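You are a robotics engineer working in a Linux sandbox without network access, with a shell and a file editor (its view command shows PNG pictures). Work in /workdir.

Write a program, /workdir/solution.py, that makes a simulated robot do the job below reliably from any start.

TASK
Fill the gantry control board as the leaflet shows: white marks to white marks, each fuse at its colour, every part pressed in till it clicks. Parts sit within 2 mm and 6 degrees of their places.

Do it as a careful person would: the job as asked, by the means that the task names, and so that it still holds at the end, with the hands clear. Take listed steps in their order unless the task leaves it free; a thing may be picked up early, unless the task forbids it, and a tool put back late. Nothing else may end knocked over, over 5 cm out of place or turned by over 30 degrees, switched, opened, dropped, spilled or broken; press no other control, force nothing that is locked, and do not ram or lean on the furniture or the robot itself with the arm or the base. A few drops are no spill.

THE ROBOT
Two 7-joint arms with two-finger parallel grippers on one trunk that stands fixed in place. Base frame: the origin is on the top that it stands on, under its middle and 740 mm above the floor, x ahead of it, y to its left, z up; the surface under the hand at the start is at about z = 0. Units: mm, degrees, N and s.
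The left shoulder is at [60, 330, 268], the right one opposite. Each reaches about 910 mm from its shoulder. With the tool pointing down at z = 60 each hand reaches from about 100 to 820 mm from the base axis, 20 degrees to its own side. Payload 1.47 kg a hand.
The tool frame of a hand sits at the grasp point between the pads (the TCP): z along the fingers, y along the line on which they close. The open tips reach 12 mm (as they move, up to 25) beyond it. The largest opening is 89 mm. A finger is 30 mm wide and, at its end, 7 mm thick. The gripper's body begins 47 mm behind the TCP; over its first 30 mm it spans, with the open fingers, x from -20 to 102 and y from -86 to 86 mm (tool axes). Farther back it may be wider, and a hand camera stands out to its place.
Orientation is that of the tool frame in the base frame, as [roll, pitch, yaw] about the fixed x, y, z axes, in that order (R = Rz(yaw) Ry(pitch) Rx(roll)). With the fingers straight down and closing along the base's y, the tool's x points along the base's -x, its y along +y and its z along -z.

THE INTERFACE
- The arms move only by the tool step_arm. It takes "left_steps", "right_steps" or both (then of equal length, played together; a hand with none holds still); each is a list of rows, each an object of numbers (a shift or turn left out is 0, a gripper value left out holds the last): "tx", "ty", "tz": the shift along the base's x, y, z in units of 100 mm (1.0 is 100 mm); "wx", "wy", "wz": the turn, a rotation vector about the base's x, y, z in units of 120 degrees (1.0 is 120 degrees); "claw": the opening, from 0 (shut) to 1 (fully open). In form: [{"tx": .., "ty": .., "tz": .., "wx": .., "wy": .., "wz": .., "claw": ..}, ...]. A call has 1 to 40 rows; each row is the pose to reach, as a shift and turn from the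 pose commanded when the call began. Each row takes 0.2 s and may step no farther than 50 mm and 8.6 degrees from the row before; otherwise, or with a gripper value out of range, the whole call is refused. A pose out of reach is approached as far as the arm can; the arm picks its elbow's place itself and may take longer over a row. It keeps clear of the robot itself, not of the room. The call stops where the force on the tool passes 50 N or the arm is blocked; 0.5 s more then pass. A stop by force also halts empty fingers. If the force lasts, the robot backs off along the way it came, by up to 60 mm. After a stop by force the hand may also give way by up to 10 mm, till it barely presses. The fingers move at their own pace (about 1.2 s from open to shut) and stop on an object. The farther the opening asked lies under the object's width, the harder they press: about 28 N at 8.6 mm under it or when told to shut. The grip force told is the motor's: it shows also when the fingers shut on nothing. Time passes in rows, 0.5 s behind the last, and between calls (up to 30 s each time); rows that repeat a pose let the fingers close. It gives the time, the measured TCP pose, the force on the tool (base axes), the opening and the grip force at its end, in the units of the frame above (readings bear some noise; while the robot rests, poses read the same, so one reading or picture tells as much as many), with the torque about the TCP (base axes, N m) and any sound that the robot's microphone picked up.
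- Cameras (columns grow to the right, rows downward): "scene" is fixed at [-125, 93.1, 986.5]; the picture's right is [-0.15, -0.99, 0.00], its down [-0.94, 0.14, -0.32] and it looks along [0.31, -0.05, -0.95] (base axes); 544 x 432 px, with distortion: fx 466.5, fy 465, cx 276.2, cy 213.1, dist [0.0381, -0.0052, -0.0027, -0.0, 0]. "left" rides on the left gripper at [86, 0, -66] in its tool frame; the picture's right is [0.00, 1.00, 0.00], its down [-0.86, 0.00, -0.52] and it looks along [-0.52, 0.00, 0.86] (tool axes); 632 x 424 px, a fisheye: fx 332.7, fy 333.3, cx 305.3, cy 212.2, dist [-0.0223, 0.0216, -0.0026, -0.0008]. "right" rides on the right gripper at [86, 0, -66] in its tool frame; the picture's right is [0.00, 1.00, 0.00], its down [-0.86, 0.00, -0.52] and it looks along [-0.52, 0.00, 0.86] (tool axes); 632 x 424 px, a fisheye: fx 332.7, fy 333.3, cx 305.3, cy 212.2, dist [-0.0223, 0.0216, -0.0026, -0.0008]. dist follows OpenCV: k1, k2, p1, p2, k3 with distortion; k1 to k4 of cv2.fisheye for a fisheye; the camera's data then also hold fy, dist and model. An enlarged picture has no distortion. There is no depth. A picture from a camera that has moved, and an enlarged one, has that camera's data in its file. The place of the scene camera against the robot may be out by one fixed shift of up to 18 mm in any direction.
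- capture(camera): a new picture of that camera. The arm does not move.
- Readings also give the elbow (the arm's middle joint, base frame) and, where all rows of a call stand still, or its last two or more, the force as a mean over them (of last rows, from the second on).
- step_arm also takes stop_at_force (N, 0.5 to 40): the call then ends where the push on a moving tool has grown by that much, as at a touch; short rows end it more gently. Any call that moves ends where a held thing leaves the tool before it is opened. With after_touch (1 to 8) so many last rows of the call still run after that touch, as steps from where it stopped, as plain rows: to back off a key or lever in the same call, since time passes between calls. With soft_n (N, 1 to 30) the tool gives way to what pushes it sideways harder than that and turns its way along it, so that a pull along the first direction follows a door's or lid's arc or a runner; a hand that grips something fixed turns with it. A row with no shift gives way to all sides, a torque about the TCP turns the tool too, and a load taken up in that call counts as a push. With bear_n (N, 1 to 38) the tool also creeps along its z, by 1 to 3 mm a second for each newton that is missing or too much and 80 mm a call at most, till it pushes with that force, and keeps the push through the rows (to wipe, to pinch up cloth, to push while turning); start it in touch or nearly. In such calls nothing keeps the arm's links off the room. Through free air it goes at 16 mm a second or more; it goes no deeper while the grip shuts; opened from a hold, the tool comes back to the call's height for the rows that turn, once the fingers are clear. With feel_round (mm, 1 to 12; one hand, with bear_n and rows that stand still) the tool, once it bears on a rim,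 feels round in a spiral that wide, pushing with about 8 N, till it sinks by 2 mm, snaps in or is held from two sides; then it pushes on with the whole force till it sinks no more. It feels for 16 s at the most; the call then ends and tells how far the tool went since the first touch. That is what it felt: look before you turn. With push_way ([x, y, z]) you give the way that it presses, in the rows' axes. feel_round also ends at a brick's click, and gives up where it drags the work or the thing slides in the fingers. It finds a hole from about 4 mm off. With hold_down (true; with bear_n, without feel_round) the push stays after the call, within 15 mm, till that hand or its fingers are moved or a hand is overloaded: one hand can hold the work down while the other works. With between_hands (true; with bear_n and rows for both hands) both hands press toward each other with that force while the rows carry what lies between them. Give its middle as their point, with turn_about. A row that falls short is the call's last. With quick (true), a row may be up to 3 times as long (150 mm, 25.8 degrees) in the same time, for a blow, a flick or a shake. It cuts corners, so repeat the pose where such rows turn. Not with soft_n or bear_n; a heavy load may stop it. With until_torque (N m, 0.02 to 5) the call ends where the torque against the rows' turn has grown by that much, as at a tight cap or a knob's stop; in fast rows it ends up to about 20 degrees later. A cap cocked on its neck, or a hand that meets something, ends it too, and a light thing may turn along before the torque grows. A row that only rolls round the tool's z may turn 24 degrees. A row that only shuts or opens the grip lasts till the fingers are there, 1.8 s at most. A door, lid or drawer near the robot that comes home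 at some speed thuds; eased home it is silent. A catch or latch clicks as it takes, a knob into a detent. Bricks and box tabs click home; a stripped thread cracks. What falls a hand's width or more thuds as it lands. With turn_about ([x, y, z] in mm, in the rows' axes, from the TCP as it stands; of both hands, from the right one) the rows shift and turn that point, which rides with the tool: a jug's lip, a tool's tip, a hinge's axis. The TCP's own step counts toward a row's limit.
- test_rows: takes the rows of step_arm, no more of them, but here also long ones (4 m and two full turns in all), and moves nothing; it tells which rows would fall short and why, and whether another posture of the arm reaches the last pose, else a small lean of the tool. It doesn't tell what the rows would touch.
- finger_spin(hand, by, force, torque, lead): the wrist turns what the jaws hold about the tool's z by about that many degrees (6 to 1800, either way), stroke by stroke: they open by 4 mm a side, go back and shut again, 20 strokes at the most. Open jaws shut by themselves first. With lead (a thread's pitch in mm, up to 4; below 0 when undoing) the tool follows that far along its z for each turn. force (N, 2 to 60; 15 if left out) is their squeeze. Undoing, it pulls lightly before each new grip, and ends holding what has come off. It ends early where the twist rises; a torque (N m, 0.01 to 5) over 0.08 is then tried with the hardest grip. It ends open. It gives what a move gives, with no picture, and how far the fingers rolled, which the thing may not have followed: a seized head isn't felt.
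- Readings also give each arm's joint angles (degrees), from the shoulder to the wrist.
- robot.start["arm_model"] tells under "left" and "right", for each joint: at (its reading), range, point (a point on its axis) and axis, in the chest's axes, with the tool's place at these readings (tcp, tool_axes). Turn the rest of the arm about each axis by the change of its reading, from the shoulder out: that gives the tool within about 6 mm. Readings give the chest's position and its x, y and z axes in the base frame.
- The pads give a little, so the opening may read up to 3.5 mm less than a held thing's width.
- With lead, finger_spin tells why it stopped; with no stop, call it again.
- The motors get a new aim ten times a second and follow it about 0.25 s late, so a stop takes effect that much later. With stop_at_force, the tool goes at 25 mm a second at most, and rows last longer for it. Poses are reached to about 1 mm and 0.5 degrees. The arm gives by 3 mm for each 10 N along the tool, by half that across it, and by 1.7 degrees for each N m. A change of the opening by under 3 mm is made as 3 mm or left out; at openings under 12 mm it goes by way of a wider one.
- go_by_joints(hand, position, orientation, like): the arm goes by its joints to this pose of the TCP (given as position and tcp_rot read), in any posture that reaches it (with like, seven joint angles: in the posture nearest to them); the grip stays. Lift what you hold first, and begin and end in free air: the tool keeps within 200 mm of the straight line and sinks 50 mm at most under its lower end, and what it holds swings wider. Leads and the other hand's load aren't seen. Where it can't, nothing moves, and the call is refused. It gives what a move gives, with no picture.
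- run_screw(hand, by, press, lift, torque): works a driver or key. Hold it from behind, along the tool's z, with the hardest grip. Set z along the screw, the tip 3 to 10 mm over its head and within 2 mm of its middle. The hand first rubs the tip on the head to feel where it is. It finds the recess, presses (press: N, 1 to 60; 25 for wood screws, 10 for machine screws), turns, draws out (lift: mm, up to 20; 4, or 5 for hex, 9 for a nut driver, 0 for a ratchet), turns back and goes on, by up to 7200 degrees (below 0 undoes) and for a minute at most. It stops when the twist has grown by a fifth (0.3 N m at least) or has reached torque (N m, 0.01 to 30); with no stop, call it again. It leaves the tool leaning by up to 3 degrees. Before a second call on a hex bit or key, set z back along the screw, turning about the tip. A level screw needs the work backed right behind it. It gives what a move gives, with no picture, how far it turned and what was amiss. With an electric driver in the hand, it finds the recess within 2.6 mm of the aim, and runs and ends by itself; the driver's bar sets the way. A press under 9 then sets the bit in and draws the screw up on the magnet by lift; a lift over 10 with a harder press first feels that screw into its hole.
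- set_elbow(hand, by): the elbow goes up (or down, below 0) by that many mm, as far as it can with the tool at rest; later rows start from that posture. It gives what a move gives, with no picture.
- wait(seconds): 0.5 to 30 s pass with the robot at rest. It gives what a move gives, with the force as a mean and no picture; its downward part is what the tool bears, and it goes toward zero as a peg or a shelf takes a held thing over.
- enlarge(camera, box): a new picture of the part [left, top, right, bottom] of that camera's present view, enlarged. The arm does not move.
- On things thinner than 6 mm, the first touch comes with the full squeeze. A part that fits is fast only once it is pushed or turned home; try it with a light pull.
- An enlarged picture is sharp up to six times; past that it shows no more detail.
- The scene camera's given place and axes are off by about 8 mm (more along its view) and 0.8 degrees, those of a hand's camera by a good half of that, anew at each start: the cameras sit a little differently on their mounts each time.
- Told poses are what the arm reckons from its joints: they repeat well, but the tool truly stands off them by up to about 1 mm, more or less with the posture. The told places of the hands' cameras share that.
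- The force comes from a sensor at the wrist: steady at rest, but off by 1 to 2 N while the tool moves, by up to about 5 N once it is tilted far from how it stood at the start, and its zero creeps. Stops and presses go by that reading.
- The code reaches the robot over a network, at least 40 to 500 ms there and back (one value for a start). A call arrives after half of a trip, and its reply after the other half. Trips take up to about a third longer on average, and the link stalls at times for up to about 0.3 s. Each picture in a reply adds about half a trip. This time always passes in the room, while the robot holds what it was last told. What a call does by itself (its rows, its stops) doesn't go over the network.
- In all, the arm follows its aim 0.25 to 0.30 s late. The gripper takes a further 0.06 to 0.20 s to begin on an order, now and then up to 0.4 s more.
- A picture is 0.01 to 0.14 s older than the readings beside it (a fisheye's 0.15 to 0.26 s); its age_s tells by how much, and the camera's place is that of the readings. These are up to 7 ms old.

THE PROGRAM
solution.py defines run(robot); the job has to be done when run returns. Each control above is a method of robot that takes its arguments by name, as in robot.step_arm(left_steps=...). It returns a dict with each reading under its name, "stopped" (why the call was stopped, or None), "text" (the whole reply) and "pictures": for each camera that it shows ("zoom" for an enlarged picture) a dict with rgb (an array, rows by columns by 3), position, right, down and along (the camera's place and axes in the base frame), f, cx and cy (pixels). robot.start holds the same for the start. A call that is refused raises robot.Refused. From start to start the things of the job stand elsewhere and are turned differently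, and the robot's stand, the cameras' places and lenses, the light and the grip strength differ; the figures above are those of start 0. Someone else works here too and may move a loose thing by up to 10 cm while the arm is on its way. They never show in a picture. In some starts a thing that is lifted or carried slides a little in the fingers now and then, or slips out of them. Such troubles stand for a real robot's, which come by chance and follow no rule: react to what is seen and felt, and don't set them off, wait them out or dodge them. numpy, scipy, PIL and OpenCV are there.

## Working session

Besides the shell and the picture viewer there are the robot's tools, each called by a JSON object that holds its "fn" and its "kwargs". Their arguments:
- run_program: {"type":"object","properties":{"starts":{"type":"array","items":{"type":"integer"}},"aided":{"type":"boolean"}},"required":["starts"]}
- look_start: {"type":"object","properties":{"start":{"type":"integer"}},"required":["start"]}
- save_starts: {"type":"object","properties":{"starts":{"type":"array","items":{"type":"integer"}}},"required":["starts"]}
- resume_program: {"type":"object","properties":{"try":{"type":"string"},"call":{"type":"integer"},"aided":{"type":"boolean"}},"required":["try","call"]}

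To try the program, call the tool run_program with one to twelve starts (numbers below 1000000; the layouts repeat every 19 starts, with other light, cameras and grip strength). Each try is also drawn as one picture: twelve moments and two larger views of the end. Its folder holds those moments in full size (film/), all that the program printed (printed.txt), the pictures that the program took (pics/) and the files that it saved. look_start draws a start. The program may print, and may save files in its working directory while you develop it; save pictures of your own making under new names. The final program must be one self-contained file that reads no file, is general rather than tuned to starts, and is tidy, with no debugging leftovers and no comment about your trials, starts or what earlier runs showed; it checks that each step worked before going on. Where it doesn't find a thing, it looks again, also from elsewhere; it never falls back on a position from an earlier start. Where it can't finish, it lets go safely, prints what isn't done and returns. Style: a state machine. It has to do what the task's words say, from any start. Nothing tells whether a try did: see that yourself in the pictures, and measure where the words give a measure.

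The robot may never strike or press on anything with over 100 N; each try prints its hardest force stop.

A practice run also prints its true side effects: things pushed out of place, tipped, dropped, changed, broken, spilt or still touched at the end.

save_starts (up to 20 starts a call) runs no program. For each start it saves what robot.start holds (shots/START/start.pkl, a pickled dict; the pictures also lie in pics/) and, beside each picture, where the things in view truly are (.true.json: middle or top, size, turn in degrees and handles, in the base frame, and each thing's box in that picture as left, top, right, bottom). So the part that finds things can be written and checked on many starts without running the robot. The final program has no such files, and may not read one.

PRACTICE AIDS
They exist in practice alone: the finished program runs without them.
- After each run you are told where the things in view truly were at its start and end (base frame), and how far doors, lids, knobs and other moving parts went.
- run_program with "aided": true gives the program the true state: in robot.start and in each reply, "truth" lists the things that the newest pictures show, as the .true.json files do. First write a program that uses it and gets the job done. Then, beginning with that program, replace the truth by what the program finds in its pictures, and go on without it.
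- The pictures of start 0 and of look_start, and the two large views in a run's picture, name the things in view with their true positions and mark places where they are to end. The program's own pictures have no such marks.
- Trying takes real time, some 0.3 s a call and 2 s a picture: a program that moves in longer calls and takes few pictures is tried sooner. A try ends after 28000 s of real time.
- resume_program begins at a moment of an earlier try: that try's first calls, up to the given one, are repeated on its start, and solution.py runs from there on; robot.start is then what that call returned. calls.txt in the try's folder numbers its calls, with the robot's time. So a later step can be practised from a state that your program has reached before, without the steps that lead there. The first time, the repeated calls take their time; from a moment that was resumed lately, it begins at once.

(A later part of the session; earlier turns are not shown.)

```bash
cd /workdir; cat src/g_bench.py src/i_scout.py
```

```text
# ------------------------------------------------ the table and the way over it

@dataclass(eq=False)
class Part:
    kind: Kind
    pose: np.ndarray
    worth: float = 1.0
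    support: float = 1.0

    @property
    def middle(self):
        return apply(self.pose, self.kind.shape.middle)

    @property
    def boxes(self):
        return posed(self.pose, self.kind.shape.boxes)


@dataclass
class Bench:
    """What is known to be on the table."""
    board: np.ndarray = None
    leaflet: np.ndarray = None
    holder: np.ndarray = None
    loose: list = field(default_factory=list)
    doubtful: list = field(default_factory=list)
    seated: dict = field(default_factory=dict)

    def tall_things(self):
        leaflet = block((380, 900), about(2000), (0, 270)) if self.leaflet is None else posed(self.leaflet, LEAFLET_BOXES)
        return np.vstack([MAST, leaflet] + ([] if self.board is None else [posed(shift(*self.board[:3, 3]), SURROUNDINGS)]))

    def furniture(self):
        """The boxes of the table, the board and the holder."""
        return np.vstack([TABLE] + [posed(pose, own) for pose, own in ((self.board, BOARD_BOXES), (self.holder, HOLDER.boxes))
                                    if pose is not None])

    def floor(self, point):
        """The height of what a thing at this point would lie on."""
        boxes = self.furniture()
        local = ((point - boxes[:, :3])[:, None] @ boxes[:, 6:].reshape(-1, 3, 3))[:, 0]
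        return (boxes[:, 2] + boxes[:, 5])[(np.abs(local) < boxes[:, 3:6])[:, :2].all(1)].max(initial=0.0)

    def off_board(self, point):
        """How far a point lies beside the board."""
        return norm(np.maximum(np.abs(apply(inverse(self.board), point)) - BOARD.high, 0)[:2])

    def crowding(self, socket):
        """The loose parts that lie on the board close to a socket."""
        seated = Part(socket.kind, self.board @ socket.seat).boxes
        return [part for part in self.loose if self.off_board(part.middle) < 5 and least_gap(part.boxes, seated) < 20]

    def grounded(self, part):
        """The part with its lowest point on the floor, if it seems to be near it."""
        hull = apply(part.pose, part.kind.shape.hull)
        lowest = hull[hull[:, 2].argmin()]
        above = min((lowest[2] - floor for floor in (0.0, self.floor(lowest), self.floor(part.middle))), key=abs)
        return replace(part, pose=moved(part.pose, -above * Z)) if abs(above) < 3.5 else part

    def obstacles(self, but=None):
        """The boxes of all that is known, the table's first."""
        parts = [part.boxes for part in (*self.loose, *self.seated.values()) if part is not but]
        return np.vstack([self.furniture(), self.tall_things(), *parts])


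def gaps_to(boxes, obstacles, far):
    """The gap between a set of boxes and each obstacle, or far where it is larger."""
    near = (point_gaps(boxes[:, :3], obstacles) - np.linalg.norm(boxes[:, 3:6], axis=1)[:, None]) < far
    gaps = np.full(len(obstacles), float(far))
    if near.any():
        gaps[near.any(0)] = np.minimum(box_gaps(boxes[near.any(1)], obstacles[near.any(0)]).min(0), far)
    return gaps


def least_gap(boxes, obstacles, far=60.0):
    return gaps_to(boxes, obstacles, far).min()


def ball_gap(first, first_radii, second, second_radii):
    return (np.linalg.norm(first[:, None] - second, axis=2) - first_radii[:, None] - second_radii).min()


def hand_boxes(opening):
    return np.vstack([finger_boxes(opening, opening), palm_boxes(opening)])


OPEN_HAND = hand_boxes(FULL_OPENING)


class Mover:
    """Plans and makes the arms' moves through free air."""

    # An idle arm waits turned a little or far outward, whichever leaves the other one room.
    PARKED = np.array([[-20.0, -30, 0, 130, 0, 80, 0], [-90.0, 0, 0, 103, 0, 90, 0]])
    READY = np.array([30.0, -25, 0, 120, 0, 85, 0])
    AIR = 12.0
    CRUISING_HEIGHT = 60.0

    def __init__(self, rig, bench):
        self.rig, self.bench = rig, bench
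        self.held = {hand: None for hand in HANDS}
        self.postures = {}

    def body(self, hand):
        """The boxes of a hand and of what it holds, in the tool's frame."""
        boxes = hand_boxes(self.rig.opening(hand))
        return boxes if self.held[hand] is None else np.vstack([boxes, self.held[hand].boxes])

    def arm_room(self, hand, joints):
        """How far the links of an arm stay from the table and the tall things on it."""
        arm = self.rig.arms[hand]
        things = np.vstack([self.bench.tall_things(), block((-300, 900), about(2000), (-100, 35))])
        moving = arm.ball_links >= 3
        return (point_gaps(arm.balls(joints)[moving], things).min(1) - arm.radii[moving]).min()

    def own_room(self, hand, joints, body):
        """How far a hand and its forearm stay from that arm's foot and upper arm."""
        arm = self.rig.arms[hand]
        balls, inner, outer = arm.balls(joints), arm.ball_links <= 2, arm.ball_links >= 5
        return min(ball_gap(balls[inner], arm.radii[inner], balls[outer], arm.radii[outer]),
                   (point_gaps(balls[inner], posed(arm.pose(joints), body)).min(1) - arm.radii[inner]).min())

    def room_between(self, hand, joints, body, other_joints, other_body):
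        """How far the links of each arm stay from the other arm and its hand."""
        arm, other = self.rig.arms[hand], self.rig.arms[OTHER[hand]]
        balls, other_balls = arm.balls(joints), other.balls(other_joints)
        return min(ball_gap(balls, arm.radii, other_balls, other.radii),
                   (point_gaps(balls, posed(other.pose(other_joints), other_body)).min(1) - arm.radii).min(),
                   (point_gaps(other_balls, posed(arm.pose(joints), body)).min(1) - other.radii).min())

    def posture(self, hand, pose, body):
        """Joint angles for a pose while the other arm is parked, and a cost for how near
        they come to the joints' limits and the arms to each other; or None."""
        arm, key = self.rig.arms[hand], (hand, *(pose[:3, 3] // 20), *(10 * pose[:3, :3]).round().ravel())
        if key not in self.postures:
            self.postures[key] = arm.solve(pose)
        joints = None if self.postures[key] is None else arm.solve(pose, self.postures[key])
        if joints is None or self.arm_room(hand, joints) < self.AIR / 2:
            return None
        own = self.own_room(hand, joints, body)
        between = max(self.room_between(hand, joints, body, parked, OPEN_HAND) for parked in self.PARKED)
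        if own < -10 or between < 2:
            return None
        spare = np.minimum(joints - arm.limits[:, 0], arm.limits[:, 1] - joints)
        cramped = np.maximum(0, 1 - spare / (30, 15, 30, 12, 30, 20, 35))
        tight = np.maximum(0, [(20 - own) / 10, (25 - between) / 10, min(25 - joints[5], 40) / 20])
        return joints, 3 * cramped @ cramped + tight @ tight

    def way_test(self, hand, start, end):
        """A test of whether the arm can swing between two postures on its way from start to end. It has to
        keep off what is known, and above what else may lie about but for a steep way up and down."""
        arm, other = self.rig.arms[hand], OTHER[hand]
        body, other_body = self.body(hand), self.body(other)
        obstacles = np.vstack([self.bench.obstacles(), posed(self.rig.tool(other), other_body)])
        ends = [posed(arm.pose(joints), body) for joints in (start, end)]

        def room(joints):
            return np.r_[gaps_to(posed(arm.pose(joints), body), obstacles, self.AIR + 2),
                         self.arm_room(hand, joints), self.own_room(hand, joints, body),
                         self.room_between(hand, joints, body, self.rig.joints(other), other_body)]

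        def high_enough(joints):
            boxes = posed(arm.pose(joints), body)
            allowed = [box_gaps(at, TABLE)[:, 0] - 10 + 1.2 * np.linalg.norm((boxes - at)[:, :2], axis=1) for at in ends]
            return (box_gaps(boxes, TABLE)[:, 0] > np.minimum(np.minimum(*allowed), self.CRUISING_HEIGHT)).all()

        def is_free(first, second):
            count = int(np.abs((second - first) * (1, 1, 1, 1, 0.6, 0.6, 0.3)).max() / 2) + 3
            samples = np.linspace(first, second, count)[1:]
            return all((room(joints) > needed).all() and high_enough(joints) for k in (3, 1, 2, 0) for joints in samples[k::4])

        needed = np.minimum(np.minimum(room(start), room(end)) - 1, self.AIR)
        needed[-2:] -= 5
        return is_free

    def stops_near(self, hand, pose, joints):
        """Poses, with their joint angles, that may lead into or out of a pose: above it, behind it and toward the open."""
        arm = self.rig.arms[hand]
        slant = Z + unit((arm.pose(self.READY) - pose)[:3, 3] * (1, 1, 0))
        poses = [moved(pose, way) for way in (50 * Z, 130 * Z, -60 * pose[:3, 2], 40 * slant, 100 * slant)]
        return [stop for stop in ((pose, arm.solve(pose, joints)) for pose in poses) if stop[1] is not None]

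    def route(self, hand, pose, joints):
        """The quickest chain of stops, each a pose with its joint angles, that leads to a pose in free air."""
        arm, start = self.rig.arms[hand], (self.rig.aim[hand], self.rig.joints(hand))
        ready = [np.r_[first, self.READY[1:6], last] for first in (self.READY[0], -30) for last in (start[1][6], joints[6])]
        stops = [start, *self.stops_near(hand, *start), *((arm.pose(at), at) for at in ready),
                 *self.stops_near(hand, pose, joints), (pose, joints)]
        angles = np.array([stop[1] for stop in stops])
        seconds = 1 + np.abs(angles[:, None] - angles).max(2) / 40
        test = self.way_test(hand, start[1], joints)
        is_free = lru_cache(None)(lambda a, b: test(angles[a], angles[b]))
        while True:
            before, chain = dijkstra(seconds, indices=0, return_predecessors=True)[1], [len(stops) - 1]
            while chain[0] > 0:
                chain.insert(0, before[chain[0]])
            if chain[0] < 0:
                raise Trouble(f'the {hand} hand has no free way to {pose[:3, 3].round()}')
            blocked = next((leg for leg in zip(chain, chain[1:]) if not is_free(*leg)), None)
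            if blocked is None:
                return [stops[i] for i in chain[1:]]
            seconds[blocked] = np.inf

    def swing(self, hand, pose, joints):
        """Go one leg by the joints; in halves where it bends far or is refused, and a short piece then straight."""
        arm, now = self.rig.arms[hand], self.rig.joints(hand)
        path = np.array([arm.pose(at)[:3, 3] for at in np.linspace(now, joints, 13)])
        chord = np.linspace(path[0], path[-1], 13)
        if np.linalg.norm(path - chord, axis=1).max() < 150 and path[:, 2].min() > chord[:, 2].min() - 30:
            try:
                return self.rig.swing(hand, pose, joints)
            except Refusal:
                if np.abs(joints - now).max() < 20:
                    if not self.rig.reaches(hand, pose):
                        raise
                    return self.rig.glide(hand, pose)
        self.swing(hand, arm.pose((now + joints) / 2), (now + joints) / 2)
        return self.swing(hand, pose, joints)

    def travel(self, hand, pose, joints):
        """Take a hand to a pose while the other arm stays where it is."""
        for stop in self.route(hand, pose, joints):
            self.swing(hand, *stop)

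    def park(self, hand, joints=PARKED[0]):
        now = self.rig.joints(hand)
        joints = np.r_[joints[:6], np.clip(now[6], -60, 60)]
        if np.abs(now - joints).max() > 8:
            self.travel(hand, self.rig.arms[hand].pose(joints), joints)

    def go(self, hand, pose, joints):
        """Park the other arm out of the way, and take a hand to a pose."""
        other, body = OTHER[hand], self.body(hand)
        parked = max(self.PARKED, key=lambda parked: min(self.room_between(hand, joints, body, parked, OPEN_HAND), 50)
                     - abs(parked[0] - self.rig.joints(other)[0]) / 20)
        if not works(self.park, other, parked):
            self.park(hand)
            self.park(other, parked)
        self.travel(hand, pose, joints)

    def sight_is_free(self, hand, joints, eye, target):
        line = np.linspace(target, eye, 16)[1:-2]
        arms = [(self.rig.arms[hand], joints), (self.rig.arms[OTHER[hand]], self.PARKED[0])]
        things = MAST if self.bench.leaflet is None else self.bench.tall_things()
        return (point_gaps(line, things).min() > 5
                and all(ball_gap(line, np.zeros(len(line)), arm.balls(at), arm.radii) > 10 for arm, at in arms))

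    def face(self, hand, target, distance, slants=(0, 15, 30), bearings=range(0, 360, 60), rolls=range(0, 360, 45)):
        """Turn a hand's camera on a point from a distance. It looks down at one of the
        slants, from one of the bearings; a roll is the heading of the picture's rows."""
        body, now, obstacles = self.body(hand), self.rig.joints(hand), self.bench.obstacles()
        options = []
        for slant in slants:
            if len(options) > 2 and min(option[0] for option in options) < slant / 10:
                break
            for bearing, roll in itertools.product(bearings if slant else (0,), rolls):
                eye = target + distance * unit(Z + np.tan(np.radians(slant)) * level(bearing))
                pose = axes(level(roll), target - eye, eye) @ turn(X, 6) @ inverse(CAMERA_IN_TOOL)
                posture = least_gap(posed(pose, body), obstacles) > self.AIR and self.posture(hand, pose, body)
                if posture and self.own_room(hand, posture[0], body) > 25:
                    joints, strain = posture
                    hidden = not self.sight_is_free(hand, joints, eye, target)
                    options.append((strain + np.abs(joints - now).max() / 200 + slant / 10 + 5 * hidden, pose, joints))
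        for _, pose, joints in sorted(options, key=lambda option: option[0])[:3]:
            if works(self.go, hand, pose, joints):
                return
        raise Trouble(f'the {hand} camera cannot be turned on {target.round()}')


# ------------------------------------------------------------ looking round

class Scout:
    """Takes the cameras round the table and keeps the bench up to date."""

    TILES = [(hand, np.array([x, y, 0.0])) for hand, ys in (('left', (425, 210)), ('right', (-5, -220)))
             for y, way in zip(ys, (1, -1)) for x in (130, 340, 530)[::way]]

    def __init__(self, mover):
        self.mover, self.rig, self.bench = mover, mover.rig, mover.bench
        self.mistaken, self.tours = [], 0

    def look(self, hand, point, radius, but=None):
        """A view that knows what stands in its way."""
        view = self.rig.look(hand, point, radius)
        if self.bench.leaflet is not None:
            view.blockers.append((CARD, self.bench.leaflet @ CARD_IN_LEAFLET))
        view.blockers += [(part.kind.shape, part.pose) for socket, part in self.bench.seated.items() if socket is not but]
        return view

    def tour(self):
        """Views of the whole table: from straight above at first, from a new side each later time."""
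        slants, bearings = ((0, 15, 30), range(0, 360, 60)) if not self.tours else (
            (22, 10), [110 * self.tours + a for a in (-40, 0, 40)])
        self.tours += 1
        views = []
        for hand, spot in self.TILES:
            if works(self.mover.face, hand, spot, 430, slants, bearings, range(0, 360, 90)):
                views.append((hand, self.look(hand, spot, 165)))
        return views

    def calibrate_cameras(self):
        """Find how each camera sits on its hand, by looking at the board from all sides."""
        middle, views = apply(self.bench.board, BOARD.middle), []
        for hand in HANDS[::-1]:
            body, stations = self.mover.body(hand), []
            for bearing in range(0, 360, 72):
                pose = axes(level(bearing), -Z, np.r_[min(middle[0], 235), middle[1], 175] + 20 * level(bearing))
                posture = self.mover.posture(hand, pose, body)
                if posture and posture[1] < 3 and least_gap(posed(pose, body), self.bench.obstacles()) > Mover.AIR:
                    stations.append((pose, posture[0]))
            way = np.sign(self.rig.joints(hand)[6]) or 1
            for pose, joints in sorted(stations, key=lambda station: -way * station[1][6]):
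                if works(self.mover.go, hand, pose, joints):
                    views.append((hand, self.look(hand, middle, 135)))
        self.bench.board, self.rig.correction = calibrate(views, self.bench.board)

    def survey(self):
        """Find the board, the leaflet, the holder and the loose parts."""
        tour, errors = self.tour(), dict(self.rig.correction)
        views = [view for _, view in tour]
        if self.bench.leaflet is None:
            self.bench.board = find_flat(views, COARSE_BOARD)
            if self.bench.board is None:
                raise Trouble('the board is not in sight')
            self.bench.board[2, 3] = 0.0
            self.calibrate_cameras()
            for hand, view in tour:
                view.camera = view.camera @ inverse(errors[hand]) @ self.rig.correction[hand]
        leaflet = find_leaflet(views)
        if leaflet is None and self.bench.leaflet is None:
            raise Trouble('the leaflet is not in sight')
        if leaflet is not None:
            self.bench.leaflet = leaflet
            for view in views:
                view.blockers.append((CARD, leaflet @ CARD_IN_LEAFLET))
        self.bench.holder = find_flat(views, HOLDER)
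        self.take_stock(views)

    def chance(self, part):
        """How far a sighting is to be believed: less on the crowded board, beyond
        the own bench, and where nothing was found before."""
        misleading = self.bench.off_board(part.middle) == 0 or not -370 < part.middle[1] - self.bench.board[1, 3] < 320
        wrong = sum(part.kind is other.kind and norm((part.middle - other.middle)[:2]) < 12 for other in self.mistaken)
        return 0.6 ** (misleading + wrong)

    def take_stock(self, views, near=None):
        """Add the parts that these views show to what is known. Weak sightings, those beyond the
        number still missing and mere spots in the colour of a missing part are kept as doubtful."""
        missing = [socket.kind for socket in SOCKETS if socket not in self.bench.seated]
        seen = [part for view in views for part in find_parts(view, [kind for kind in KINDS if kind in missing], self.bench)]
        known, self.bench.loose, self.bench.doubtful = self.bench.loose, [], []
        for part in seen + known:
            part.worth *= self.chance(part) if part in seen else 0.5 if self.should_show(views, part) else 1.0
        for part in distinct(seen + known):
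            if part.kind in missing and (part.worth > LEAST_WORTH or part in known):
                missing.remove(part.kind)
                self.bench.loose.append(part)
            elif part in seen:
                self.bench.doubtful.append(part)
        for kind in KINDS:
            self.bench.doubtful += self.guesses(views, kind, near) if kind in missing else []

    def guesses(self, views, kind, near):
        """Where a part might lie that has the look of none at rest; the nearer to a point, the likelier."""
        guesses = []
        others = [*self.bench.seated.values(), *self.bench.loose, *(part for part in self.bench.doubtful if part.kind is kind)]
        for spot, strength in (found for view in views for found in spots_of(view, kind, others)):
            guess = Part(kind, about_middle(kind.shape, np.eye(4), np.r_[spot[:2], self.bench.floor(spot) + 0.4 * kind.shape.span]))
            nearness = 1.0 if near is None else np.exp(-norm((spot - near)[:2]) / 100)
            guesses.append(replace(guess, worth=LEAST_WORTH * min(2 * strength, 1.0) * nearness * self.chance(guess) ** 2))
        return [guess for guess in distinct(guesses)[:3] if guess.worth > 0.01]

    @staticmethod
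    def should_show(views, part):
        return any(view.shows(apply(part.pose, part.kind.shape.hull), 25).all() for view in views)

    @staticmethod
    def nearer_hand(point):
        return 'left' if point[1] > 20 else 'right'

    def search_near(self, point):
        """Look over the table round a point."""
        hand = self.nearer_hand(point)
        self.mover.face(hand, point, 380)
        self.take_stock([self.look(hand, point, 150)], point)

    def inspect(self, part):
        """Measure a part from two sides. Gives None where it is not there."""
        hand, middle = self.nearer_hand(part.middle), part.middle
        self.mover.face(hand, middle, 215, (20, 10, 35))
        views = [self.look(hand, middle, 42)]
        first = heading(views[0].eye - middle)
        if works(self.mover.face, hand, middle, 215, (30, 42), [first + a for a in (180, 135, -135, 90, -90)]):
            views.append(self.look(hand, middle, 42))
        return measure(views, part.kind, middle, self.bench)

    def confirmed(self, part, careful):
        """A sighting made sure of and entered as a loose part. Where nothing
        is there, the table round it is searched instead and None is given."""
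        plain = not careful and part.worth > 0.45 and part.kind.rests[0] is Z and lean(part.pose[:3, 2]) < 10
        seen, trusted = part if plain else self.inspect(part), part in self.bench.loose
        (self.bench.loose if trusted else self.bench.doubtful).remove(part)
        if seen:
            self.bench.loose.append(self.bench.grounded(seen))
            return self.bench.loose[-1]
        self.mistaken.append(part)
        if trusted:
            self.search_near(part.middle)
        return None
```

```bash
cd /workdir; cat src/h_finding.py
```

```text
# ---------------------------------------------------------- finding things

LEAST_WORTH, SURE_WORTH = 0.22, 0.36
TONE_AXES = np.array([[0.3, 0.3, 0.3], [0.707, -0.707, 0], [0.408, 0.408, -0.816]], np.float32)


def tones(rgb):
    """Brightness and two colour figures, to which exposure and colour cast only add constants."""
    return np.log(np.asarray(rgb, np.float32) + 10) @ TONE_AXES.T


def tone_of(colour):
    return tones(PALETTE[colour]) - tones(PALETTE['table'])


def shrunk(view, point, half, pixel):
    """The tones of a square round a point, in pixels of this many mm and half of them each
    way, and a mask that is 0 where the view ends or something known stands in front."""
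    step, centre = view.scale(point) * pixel, view.project(point)
    grid = centre + step * np.stack(np.meshgrid(*2 * [np.arange(-half, half + 1)]), -1)
    soft = cv2.GaussianBlur(view.rgb, (0, 0), 0.45 * step) if step > 1.5 else view.rgb
    clear = ((grid >= 0) & (grid <= view.size - 1)).all(2).astype(np.float32)
    for outline in view.outlines_before(point):
        cv2.fillConvexPoly(clear, cv2.convexHull(np.round((outline - centre) / step + half).astype(np.int32)), 0)
    return tones(view.sample(soft, grid)), clear


def table_tone(image):
    """The commonest dull tone of a picture."""
    flat = image.reshape(-1, 3)
    return np.median(flat[np.argsort(np.linalg.norm(flat[:, 1:], axis=1))[:max(len(flat) // 2, 1)]], axis=0)


def correlations(image, clear, drawings, masks):
    """How well each drawing agrees, inside its mask, with each window of an image where that is clear."""
    size = (int(np.sqrt(masks.shape[1])),) * 2
    masks = masks / masks.sum(1, keepdims=True)
    weighted = drawings.transpose(0, 2, 1) * masks[:, None]

    def windows(values):
        return np.lib.stride_tricks.sliding_window_view(values, size, (0, 1)).reshape(-1, masks.shape[1])

    seen, valid = windows(image * clear[..., None]), np.ones_like(masks[:1]) if clear.all() else windows(clear)
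    share = valid @ masks.T + 1e-6
    seen_mean = (seen @ masks.T).reshape(-1, 3, len(masks)) / share[:, None]
    drawn_mean = (valid @ weighted.reshape(-1, masks.shape[1]).T).reshape(len(valid), -1, 3).transpose(0, 2, 1) / share[:, None]
    agreement = seen.reshape(len(seen) // 3, -1) @ weighted.reshape(len(masks), -1).T / share - (seen_mean * drawn_mean).sum(1)
    seen_spread = np.maximum(windows((image ** 2).sum(2) * clear) @ masks.T / share - (seen_mean ** 2).sum(1), 0) + 0.002
    drawn_spread = np.maximum(valid @ ((drawings ** 2).sum(2) * masks).T / share - (drawn_mean ** 2).sum(1), 0) + 1e-4
    scale = np.sqrt(np.sqrt(seen_spread * drawn_spread) * (seen_spread + drawn_spread) / 2)
    return agreement / scale * np.sqrt(np.minimum(share / 0.6, 1))


def likeness(view, shape, poses, slack, detail=16):
    """Compare a view with drawings of a shape at poses that share its middle, each shifted by up to slack
    mm. Gives each pose's best correlation and the pixel where its middle then shows."""
    middle, pixel = apply(poses[0], shape.middle), shape.span / detail
    half, reach, step = int(detail) + 3, int(np.ceil(slack / pixel)), view.scale(middle) * pixel
    size, centre = 2 * half + 1, view.project(middle)
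    image, clear = shrunk(view, middle, half + reach, pixel)
    outside = clear > 0
    outside[2:-2, 2:-2] = False
    rim = image[outside] if outside.any() else image[0]
    table = table_tone(rim)
    ground = np.exp(np.linalg.solve(TONE_AXES, np.median(rim, axis=0) - table + tones(PALETTE['table']))) - 10
    blank = np.tile(np.r_[np.maximum(ground, 0), 0].astype(np.float32), (4 * size, 4 * size, 1))
    drawings, masks = [], []
    for pose in poses:
        shade = 0.7 + 0.3 * np.maximum(shape.face_normals @ pose[2, :3], -0.5)
        values = np.c_[shape.face_colours * shade[:, None], np.ones(len(shade))].tolist()
        pixels = 4 * ((view.project(apply(pose, shape.face_corners)) - centre) / step + half) + 1.5
        canvas = shape.paint(blank.copy(), pixels, apply(inverse(pose), view.eye), values)
        canvas = cv2.GaussianBlur(cv2.resize(canvas, (size, size), interpolation=cv2.INTER_AREA), (3, 3), 0.55)
        drawings.append(tones(canvas[..., :3]).reshape(-1, 3))
        masks.append(np.minimum(cv2.blur(canvas[..., 3], (7, 7)) * 3, 1).ravel())
    scores = correlations(image - table, clear, np.array(drawings), np.array(masks))
    rows, columns = np.divmod(scores.argmax(0), 2 * reach + 1)
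    return scores.max(0), centre + step * (np.c_[columns, rows] - reach)


def about_middle(shape, rotation, middle):
    """The pose with this rotation that puts a shape's middle at a point."""
    return placed(rotation, middle) @ frame(None, -shape.middle)


def tipped(up):
    """A rotation that turns this direction of a shape upward."""
    return inverse(axes(X if abs(up[0]) < 0.9 else -Z, up))


def best_matches(view, shape, rotations, middle, slack, count, detail=16):
    """The poses that look most like what a view shows near a point; seen from above, they keep its height."""
    scores, pixels = likeness(view, shape, [about_middle(shape, r, middle) for r in rotations], slack, detail)
    chosen = []
    for i in np.argsort(-scores):
        if len(chosen) < count and all(gap(rotations[i], rotations[j])[1] > 25 for j in chosen):
            chosen.append(i)
    if lean(view.eye - middle) < 60:
        places = view.at_height(pixels, middle[2])
    else:
        places = view.eye + unit(view.rays(pixels)) * norm(middle - view.eye)
    return [(scores[i], about_middle(shape, rotations[i], places[i])) for i in chosen]


def strength_of(image, colour):
    """How much each pixel's tones look like a colour."""
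    chroma, wanted = (image - table_tone(image))[..., 1:], tone_of(colour)[1:]
    if colour == 'black':
        return -1.3 * image[..., 0] - 2 * np.maximum(np.linalg.norm(chroma, axis=2) - 0.15, 0)
    way = unit(wanted)
    return np.clip((chroma @ way - 1.2 * np.abs(chroma @ (-way[1], way[0]))) / (0.6 * norm(wanted)), 0, 1)


def blobs(view, colours, size, least=0.12):
    """The spots of these colours, about this many mm wide, that a view shows: their places a little
    above the table and their strengths, the strongest first. A piece of a line counts as weak."""
    width = size * view.scale(view.at_height(view.size / 2, 0))
    zoom = min(10.0 / width, 1.0)
    image, width = tones(cv2.resize(view.rgb, None, fx=zoom, fy=zoom, interpolation=cv2.INTER_AREA)), width * zoom
    strength = np.max([strength_of(image, colour) for colour in colours], axis=0).astype(np.float32)
    spot = cv2.GaussianBlur(strength, (0, 0), 0.3 * width) - cv2.GaussianBlur(strength, (0, 0), 0.9 * width)
    rows, columns = np.nonzero((spot == cv2.dilate(spot, np.ones((int(width) | 1,) * 2))) & (spot > least))
    soft = cv2.GaussianBlur(strength, (0, 0), 0.5 * width)
    xx, xy, yy = (cv2.Sobel(soft, -1, 2 - n, n) for n in range(3))
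    spot *= np.clip(1.2 - np.hypot(xx - yy, 2 * xy) / np.maximum(-xx - yy, 1e-6), 0.2, 1)
    order = np.argsort(-spot[rows, columns])
    pixels = (np.c_[columns, rows][order] + 0.5) * view.size[0] / image.shape[1] - 0.5
    return zip(view.at_height(pixels, 10), spot[rows, columns][order])


def on_level(pose, sink=0.3):
    """The stiffness for a thing that may only slide and turn on what it stands on."""
    return spring((6, 6, sink), (0.3, 0.3, 8), pose)


def find_flat(views, shape):
    """The pose of a large thing that lies flat on the table, or None."""
    matches, fits = [], []
    for view in views:
        middle = view.at_height(view.size / 2, shape.middle[2])
        turns = [turn(Z, a) for a in range(0, 360, 10)]
        matches += [(*match, view) for match in best_matches(view, shape, turns, middle, 130, 2, shape.span // 9)]
    for _, pose, view in sorted(matches, key=lambda match: -match[0])[:5]:
        turns = [turn(Z, heading(pose[:3, 0]) + a) for a in range(-10, 11, 2)]
        score, pose = best_matches(view, shape, turns, apply(pose, shape.middle), 20, 1, 40)[0]
        fit = fit_edges([view], shape, pose, on_level(pose, 4), (5, 3, 1.5, 1))
        fits.append((fit.support * score * view.shows(apply(pose, shape.points)).mean(), fit.pose))
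    worth, pose = max(fits, key=lambda fit: fit[0])
    return pose if worth > 0.1 else None


def find_leaflet(views):
    """The pose of the leaflet, from the long step in brightness along its lower edge; or None."""
    cell, xs, ys = 3.0, np.arange(300, 760, 3.0), np.arange(-520, 720, 3.0)
    grid = np.stack(np.meshgrid(xs, ys, [0.0], indexing='ij'), -1).reshape(-1, 3)
    total, count = np.zeros((len(xs), len(ys)), np.float32), np.zeros((len(xs), len(ys)), np.float32)
    for view in views:
        image = tones(view.sample(view.smooth, view.project(grid).reshape(len(xs), len(ys), 2)))
        colourful = np.maximum(np.linalg.norm((image - table_tone(image))[..., 1:], axis=2) - 0.25, 0)
        paper = 1.3 * image[..., 0] + 2 * image[..., 2] - 3 * colourful
        seen = cv2.erode(view.shows(grid).reshape(total.shape).astype(np.uint8), np.ones((9, 3)), borderValue=0)
        ahead = np.minimum(np.roll(paper, -1, 0), np.roll(paper, -3, 0))
        total += seen * np.clip(ahead - np.maximum(np.roll(paper, 1, 0), np.roll(paper, 3, 0)), 0, 0.3) / 0.3
        count += seen
    step, yaws, scores = total / np.maximum(count, 1), np.arange(-30, 31), []
    for yaw in yaws:
        kernel = np.zeros((101, 161), np.float32)
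        for along in np.arange(-CARD_SIZE[1] / 2 - 24, CARD_SIZE[1] / 2 + 25, cell):
            row, column = np.round(along / cell * level(yaw + 90)[:2]).astype(int) + (50, 80)
            kernel[row, column] += cell / (CARD_SIZE[1] if abs(along) <= CARD_SIZE[1] / 2 else -60)
        scores.append(cv2.filter2D(step, -1, kernel, borderType=cv2.BORDER_CONSTANT))
    scores, fits = np.array(scores), []
    for _ in range(3):
        yaw, row, column = np.unravel_index(scores.argmax(), scores.shape)
        pose = shift(xs[row], ys[column]) @ turn(Z, yaws[yaw]) @ CARD_IN_LEAFLET
        fit = fit_edges(views, CARD, pose, on_level(pose), (8, 4))
        sides = [edges.match(fit.pose, 3.0)[1][edges.points[:, 0] > 10]
                 for edges in (Edges(view, CARD, fit.pose, 4) for view in views) if len(edges.index)]
        fits.append((scores.max() * np.concatenate([[0], *sides]).mean(), fit.pose @ inverse(CARD_IN_LEAFLET)))
        scores[:, max(row - 12, 0):row + 13] = 0
    worth, pose = max(fits, key=lambda fit: fit[0])
    return pose if worth > 0.15 else None


def judged(views, kind, fit):
    """A fitted part, with how well its colours and edges agree with the views (0 to 1)."""
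    alike = np.mean([likeness(view, kind.shape, [fit.pose], 0.1, 22)[0][0] for view in views])
    support = fit.support if len(views) == 1 else np.mean(
        [fit_edges([view], kind.shape, fit.pose, spring(0.5, 0.01), (0.8,)).support for view in views])
    return Part(kind, fit.pose, max(alike, 0) * support, support)


def part_at_rest(view, kind, pixel, bench, slack=9.0, thorough=False):
    """The part, lying or standing in a usual way, that best explains a view near a pixel."""
    shape, floor, matches = kind.shape, bench.floor(view.at_height(pixel, 12)), []
    rests = [(up, floor - ((shape.hull - shape.middle) @ up).min()) for up in kind.rests]
    if floor >= HOLDER.high[2]:
        rests.append((Z, floor + shape.middle[2]))
    for up, height in rests:
        rotations = [turn(Z, a) @ tipped(up) for a in range(0, 360, 12)]
        matches += best_matches(view, shape, rotations, view.at_height(pixel, height), slack, 2)
    best = sorted(matches, key=lambda match: -match[0])[:10 if thorough else 3]
    fits = []
    for score, pose in best:
        if score > (0.3 if thorough else max(0.42, best[0][0] - 0.08)):
            rotations = [turn(Z, a) @ placed(pose, (0, 0, 0)) for a in range(-9, 10, 3)]
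            pose = best_matches(view, shape, rotations, apply(pose, shape.middle), 1.5, 1, 28)[0][1]
            fits.append(fit_edges([view], shape, pose, resting(Part(kind, pose)), (1.4, 0.8, 0.5)))
    return max((judged([view], kind, fit) for fit in fits), key=lambda part: part.worth, default=None)


def meeting_point(views, pixels):
    """The point that lies nearest to the rays through a pixel of each view."""
    across = [np.eye(3) - np.outer(ray, ray) for ray in (unit(view.rays(pixel)) for view, pixel in zip(views, pixels))]
    return np.linalg.solve(sum(across), sum(matrix @ view.eye for matrix, view in zip(across, views)))


def part_anyhow(views, kind, middle):
    """The part, turned in any way, that best explains two views near a point."""
    shape, fits, tried = kind.shape, [], []
    ups = [level(137.5 * i) * np.sqrt(1 - z * z) + z * Z for i, z in enumerate(np.linspace(-0.98, 0.98, 70))]
    rotations = [turn(Z, a) @ tipped(up) for up in ups if len(kind.turns) == 1 or up[1] > -0.1 for a in range(0, 360, 20)]
    found = [likeness(view, shape, [about_middle(shape, r, middle) for r in rotations], 8, 13) for view in views]
    for i in np.argsort(-sum(scores for scores, _ in found)):
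        if len(tried) < 6 and all(gap(rotations[i], other)[1] > 25 for other in tried):
            tried.append(rotations[i])
            pose = about_middle(shape, rotations[i], meeting_point(views, [pixels[i] for _, pixels in found]))
            fits.append(fit_edges(views, shape, pose, spring(4, 15), (2.5, 1.8, 1.2, 0.8, 0.5)))
    return max((judged(views, kind, fit) for fit in fits), key=lambda part: part.worth)


def stripe_scores(view, pose, rolls):
    """How well the capacitor's sleeve shows its stripe after each of these rolls (in steps
    of 3 degrees): from 2 where it plainly does to -2 where it does not; 0 where that side is hidden."""
    normals = np.array([level(a) for a in range(0, 360, 3)])[:, None]
    points = apply(pose, 9.1 * normals + np.arange(2, 30)[:, None] * Z)
    seen = (unit(view.eye - points) * (normals @ pose[:3, :3].T)).sum(2) > 0.25
    seen &= view.shows(points.reshape(-1, 3)).reshape(seen.shape)
    red, _, blue = np.log(view.sample(view.smooth, view.project(points)) + 10).transpose(2, 0, 1)

    def evidence(values, valid):
        return (np.clip(values, -1, 1) * valid).sum(1) / np.maximum(valid.sum(1), 10)

    pale = evidence(np.minimum((blue - red + 0.25) / 0.1, (blue - 3.8) / 0.3), seen)
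    step, both = np.roll(blue, -1, 0) - np.roll(blue, 1, 0), np.roll(seen, -1, 0) & np.roll(seen, 1, 0)
    rising, falling = (evidence((way * step - 0.22) / 0.22, both) for way in (1, -1))
    inside = (np.asarray(rolls)[:, None] + np.arange(STRIPE[0], STRIPE[1] + 1, 3)) // 3 % 120
    broken = np.maximum(np.maximum(rising, falling), 0)[inside[:, 3:-3]].max(1)
    return pale[inside].mean(1) + (rising[inside[:, 0]] + falling[inside[:, -1]]) / 2 - broken


def rolled(views, part, stiffness, expected=None):
    """A round part turned about its axis as its stripe, or else its pins, show it. A pose
    that it is expected to have settles what the views leave open."""
    rolls = np.arange(-180, 180, 3)
    scores = sum(stripe_scores(view, part.pose, rolls) for view in views)
    if expected is not None:
        scores += 0.6 * np.exp(-(wrap(rolls - heading(part.pose[:3, :3].T @ expected[:3, 0])) / 20) ** 2)
    best = scores.argmax()
    likely = [turn(Z, roll) for roll in rolls[(scores > scores[best] - 0.1) & ((rolls - rolls[best]) % 15 == 0)]]
    fits = [fit_edges(views, part.kind.shape, part.pose @ roll, turned_stiffness(stiffness, roll), (0.9, 0.5)) for roll in likely]
    return judged(views, part.kind, max(fits, key=lambda fit: fit.support))


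def measure(views, kind, middle, bench):
    """The part near a point, from close views of it; or None."""
    guesses = [part for part in (part_at_rest(view, kind, view.project(middle), bench, 9, True) for view in views) if part]
    settled = [judged(views, kind, fit_edges(views, kind.shape, part.pose, resting(part))) for part in guesses]
    best = max(settled, key=lambda part: part.worth, default=Part(kind, about_middle(kind.shape, np.eye(4), middle), 0.0))
    if len(views) > 1:
        askew = [judged(views, kind, fit_edges(views, kind.shape, best.pose, spring(4, 15)))]
        if best.worth < 0.6:
            askew.append(part_anyhow(views, kind, middle))
        best = max([best] + [part for part in askew if part.worth > best.worth + 0.06], key=lambda part: part.worth)
    if kind.round:
        best = rolled(views, best, loose_in_roll(best, spring(1, 2)))
    else:
        body = shift(*kind.holds[0].middle)
        flipped = [fit_edges(views, kind.shape, best.pose @ body @ turn(axis, 180) @ inverse(body), spring(1, 2)) for axis in (X, Y)]
        best = max([best] + [judged(views, kind, fit) for fit in flipped], key=lambda part: part.worth)
    return best if best.worth > SURE_WORTH else None


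def followed(view, part, stiffness, rotations, slack):
    """A part fitted anew near its expected pose, from which it may have turned by one of these rotations."""
    shape, fits = part.kind.shape, []
    matches = best_matches(view, shape, [rotation @ placed(part.pose, (0, 0, 0)) for rotation in rotations], part.middle, slack, 2, 26)
    for pose in [part.pose] + [pose for _, pose in matches]:
        fits.append(fit_edges([view], shape, pose, stiffness, (1.6, 0.9, 0.5)))

    def likelihood(found):
        astray = (found.middle - part.middle) @ part.pose[:3, :3]
        return found.worth * np.exp(-astray @ stiffness[:3, :3] @ astray / 50)

    best = max((judged([view], part.kind, fit) for fit in fits), key=likelihood)
    best.pose = min((best.pose @ turn(Z, a) for a in part.kind.turns), key=lambda pose: gap(pose, part.pose)[1])
    return rolled([view], best, stiffness, part.pose) if part.kind.round else best


def in_fingers(view, part, tool, play):
    """A held part fitted anew; play is how far it may have turned unnoticed. It is taken
    to sit as before, unless the view plainly shows that it has slid or turned."""
    shape, ray, closing = part.kind.shape, unit(part.middle - view.eye), tool[:3, 1]

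    def stiffness(turning):
        return loose_in_roll(part, spring((1.2, 0.4, 1.2), (0.2, turning, 0.2), inverse(tool) @ part.pose))

    def fitted(pose, turning):
        return judged([view], part.kind, fit_edges([view], shape, pose, stiffness(turning), (1.6, 0.9, 0.5)))

    def slid(angles):
        rotations = [turn(closing, a) @ placed(part.pose, (0, 0, 0)) for a in angles]
        for _, pose in best_matches(view, shape, rotations, part.middle, 8, 2, 26):
            across = np.cross(apply(pose, shape.middle) - view.eye, closing)
            slide = across @ (view.eye - part.middle) / (across @ tool[:3, 2])
            yield about_middle(shape, pose, part.middle + slide * tool[:3, 2])

    def preferred(old, poses, turning, gain, more_support):
        new = max((fitted(pose, turning) for pose in poses), key=lambda found: found.worth)
        return new if new.worth > gain * old.worth and new.support > old.support + more_support else old

    # Along the line of sight the old place is the surer one.
    best = fitted(part.pose, play)
    best.pose = moved(best.pose, -0.8 * ((best.middle - part.middle) @ ray) * ray)
    best = preferred(best, slid([0]), play, 1.06, -0.01)
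    if best.support < 0.72:
        ways = [d * ray for d in (-10, -5, 5, 10)] + [d * tool[:3, 2] for d in (-3, 3, 6)]
        best = preferred(best, [*slid(range(-40, 41, 5)), *(moved(best.pose, way) for way in ways)], 3, 1.15, 0.08)
    return rolled([view], best, stiffness(play), part.pose) if part.kind.round else best


def loose_in_roll(part, stiffness):
    """The stiffness with a round part left free to turn about its axis."""
    if part.kind.round:
        stiffness[5, :] = stiffness[:, 5] = 0
        stiffness[5, 5] = 1 / 20 ** 2
    return stiffness


def resting(part):
    """The stiffness for a part at rest."""
    return loose_in_roll(part, on_level(part.pose, 0.5))


def spots_of(view, kind, others):
    """The spots in a view that have the colour of a kind of part and are none of these others."""
    return [(spot, strength) for spot, strength in blobs(view, kind.colours, 1.1 * kind.shape.span)
            if view.shows(spot + 0.7 * kind.shape.span * np.array([X, Y, -X, -Y])).all()
            and all(norm((spot - other.middle)[:2]) > 12 for other in others)]


def find_parts(view, kinds, bench):
    """The parts of these kinds that a view seems to show."""
    parts = [part_at_rest(view, kind, view.project(spot), bench, 0.45 * kind.shape.span)
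             for kind in kinds for spot, _ in spots_of(view, kind, bench.seated.values())[:18]]
    return [part for part in parts if part and part.worth > LEAST_WORTH]


def distinct(parts):
    """Of sightings that overlap, only the best."""
    kept = []
    for part in sorted(parts, key=lambda part: -part.worth):
        if all(norm((part.middle - other.middle)[:2]) > 0.42 * (part.kind.shape.span + other.kind.shape.span) for other in kept):
            kept.append(part)
    return kept


def sight_board(view, board, rough):
    """A fit of the board in one view; a rough guess of its pose may be some centimetres off."""
    if not rough:
        return fit_edges([view], BOARD, board, spring(2, 0.5), (1.5, 0.8, 0.5))
    turns, middle = [turn(Z, heading(board[:3, 0]) + a) for a in (-2, 0, 2)], apply(board, BOARD.middle)
    guesses = [best_matches(view, COARSE_BOARD, turns, middle + dz * Z, 22, 1, 44)[0] for dz in (-9, 0, 9)]
    return fit_edges([view], BOARD, max(guesses, key=lambda guess: guess[0])[1], spring(6, 0.7), (4, 2.5, 1.5, 0.8, 0.5))


def calibrate(views, board):
    """The board's pose and each camera's error on its mount, from views of the board (with their
    hands) whose cameras stand as told. Each arm may also misjudge its own place a little."""
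    def unpack(values):
        return shift(*values[:2]) @ turn(Z, values[2]), dict(zip(HANDS, values[3:].reshape(2, 9)))

    def misfits(values):
        pose, errors = unpack(values)
        apart = [untwist(inverse(moved(told, errors[hand][6:]) @ twist(errors[hand]) @ seen) @ pose)
                 for hand, told, seen in sights]
        return np.r_[(np.array(apart) / np.repeat((0.25, 0.12), 3)).ravel(),
                     values[3:] / np.tile((5, 5, 9, 0.5, 0.5, 0.5, 0.7, 0.7, 0.1), 2)]

    cameras, values = [view.camera for _, view in views], np.r_[board[:2, 3], heading(board[:3, 0]), np.zeros(18)]
    for rough in (True, False, False):
        (board, errors), sights = unpack(values), []
        for (hand, view), told in zip(views, cameras):
            view.camera = moved(told, errors[hand][6:]) @ twist(errors[hand])
            fit = sight_board(view, board, rough)
            if fit.support > 0.35:
                sights.append((hand, told, inverse(view.camera) @ fit.pose))
        if any(sum(sight[0] == hand for sight in sights) < 2 for hand in HANDS):
            raise Trouble('the cameras do not see the board well')
        values = least_squares(misfits, values, loss='soft_l1').x
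    board, errors = unpack(values)
    return board, {hand: twist(errors[hand]) for hand in HANDS}
```

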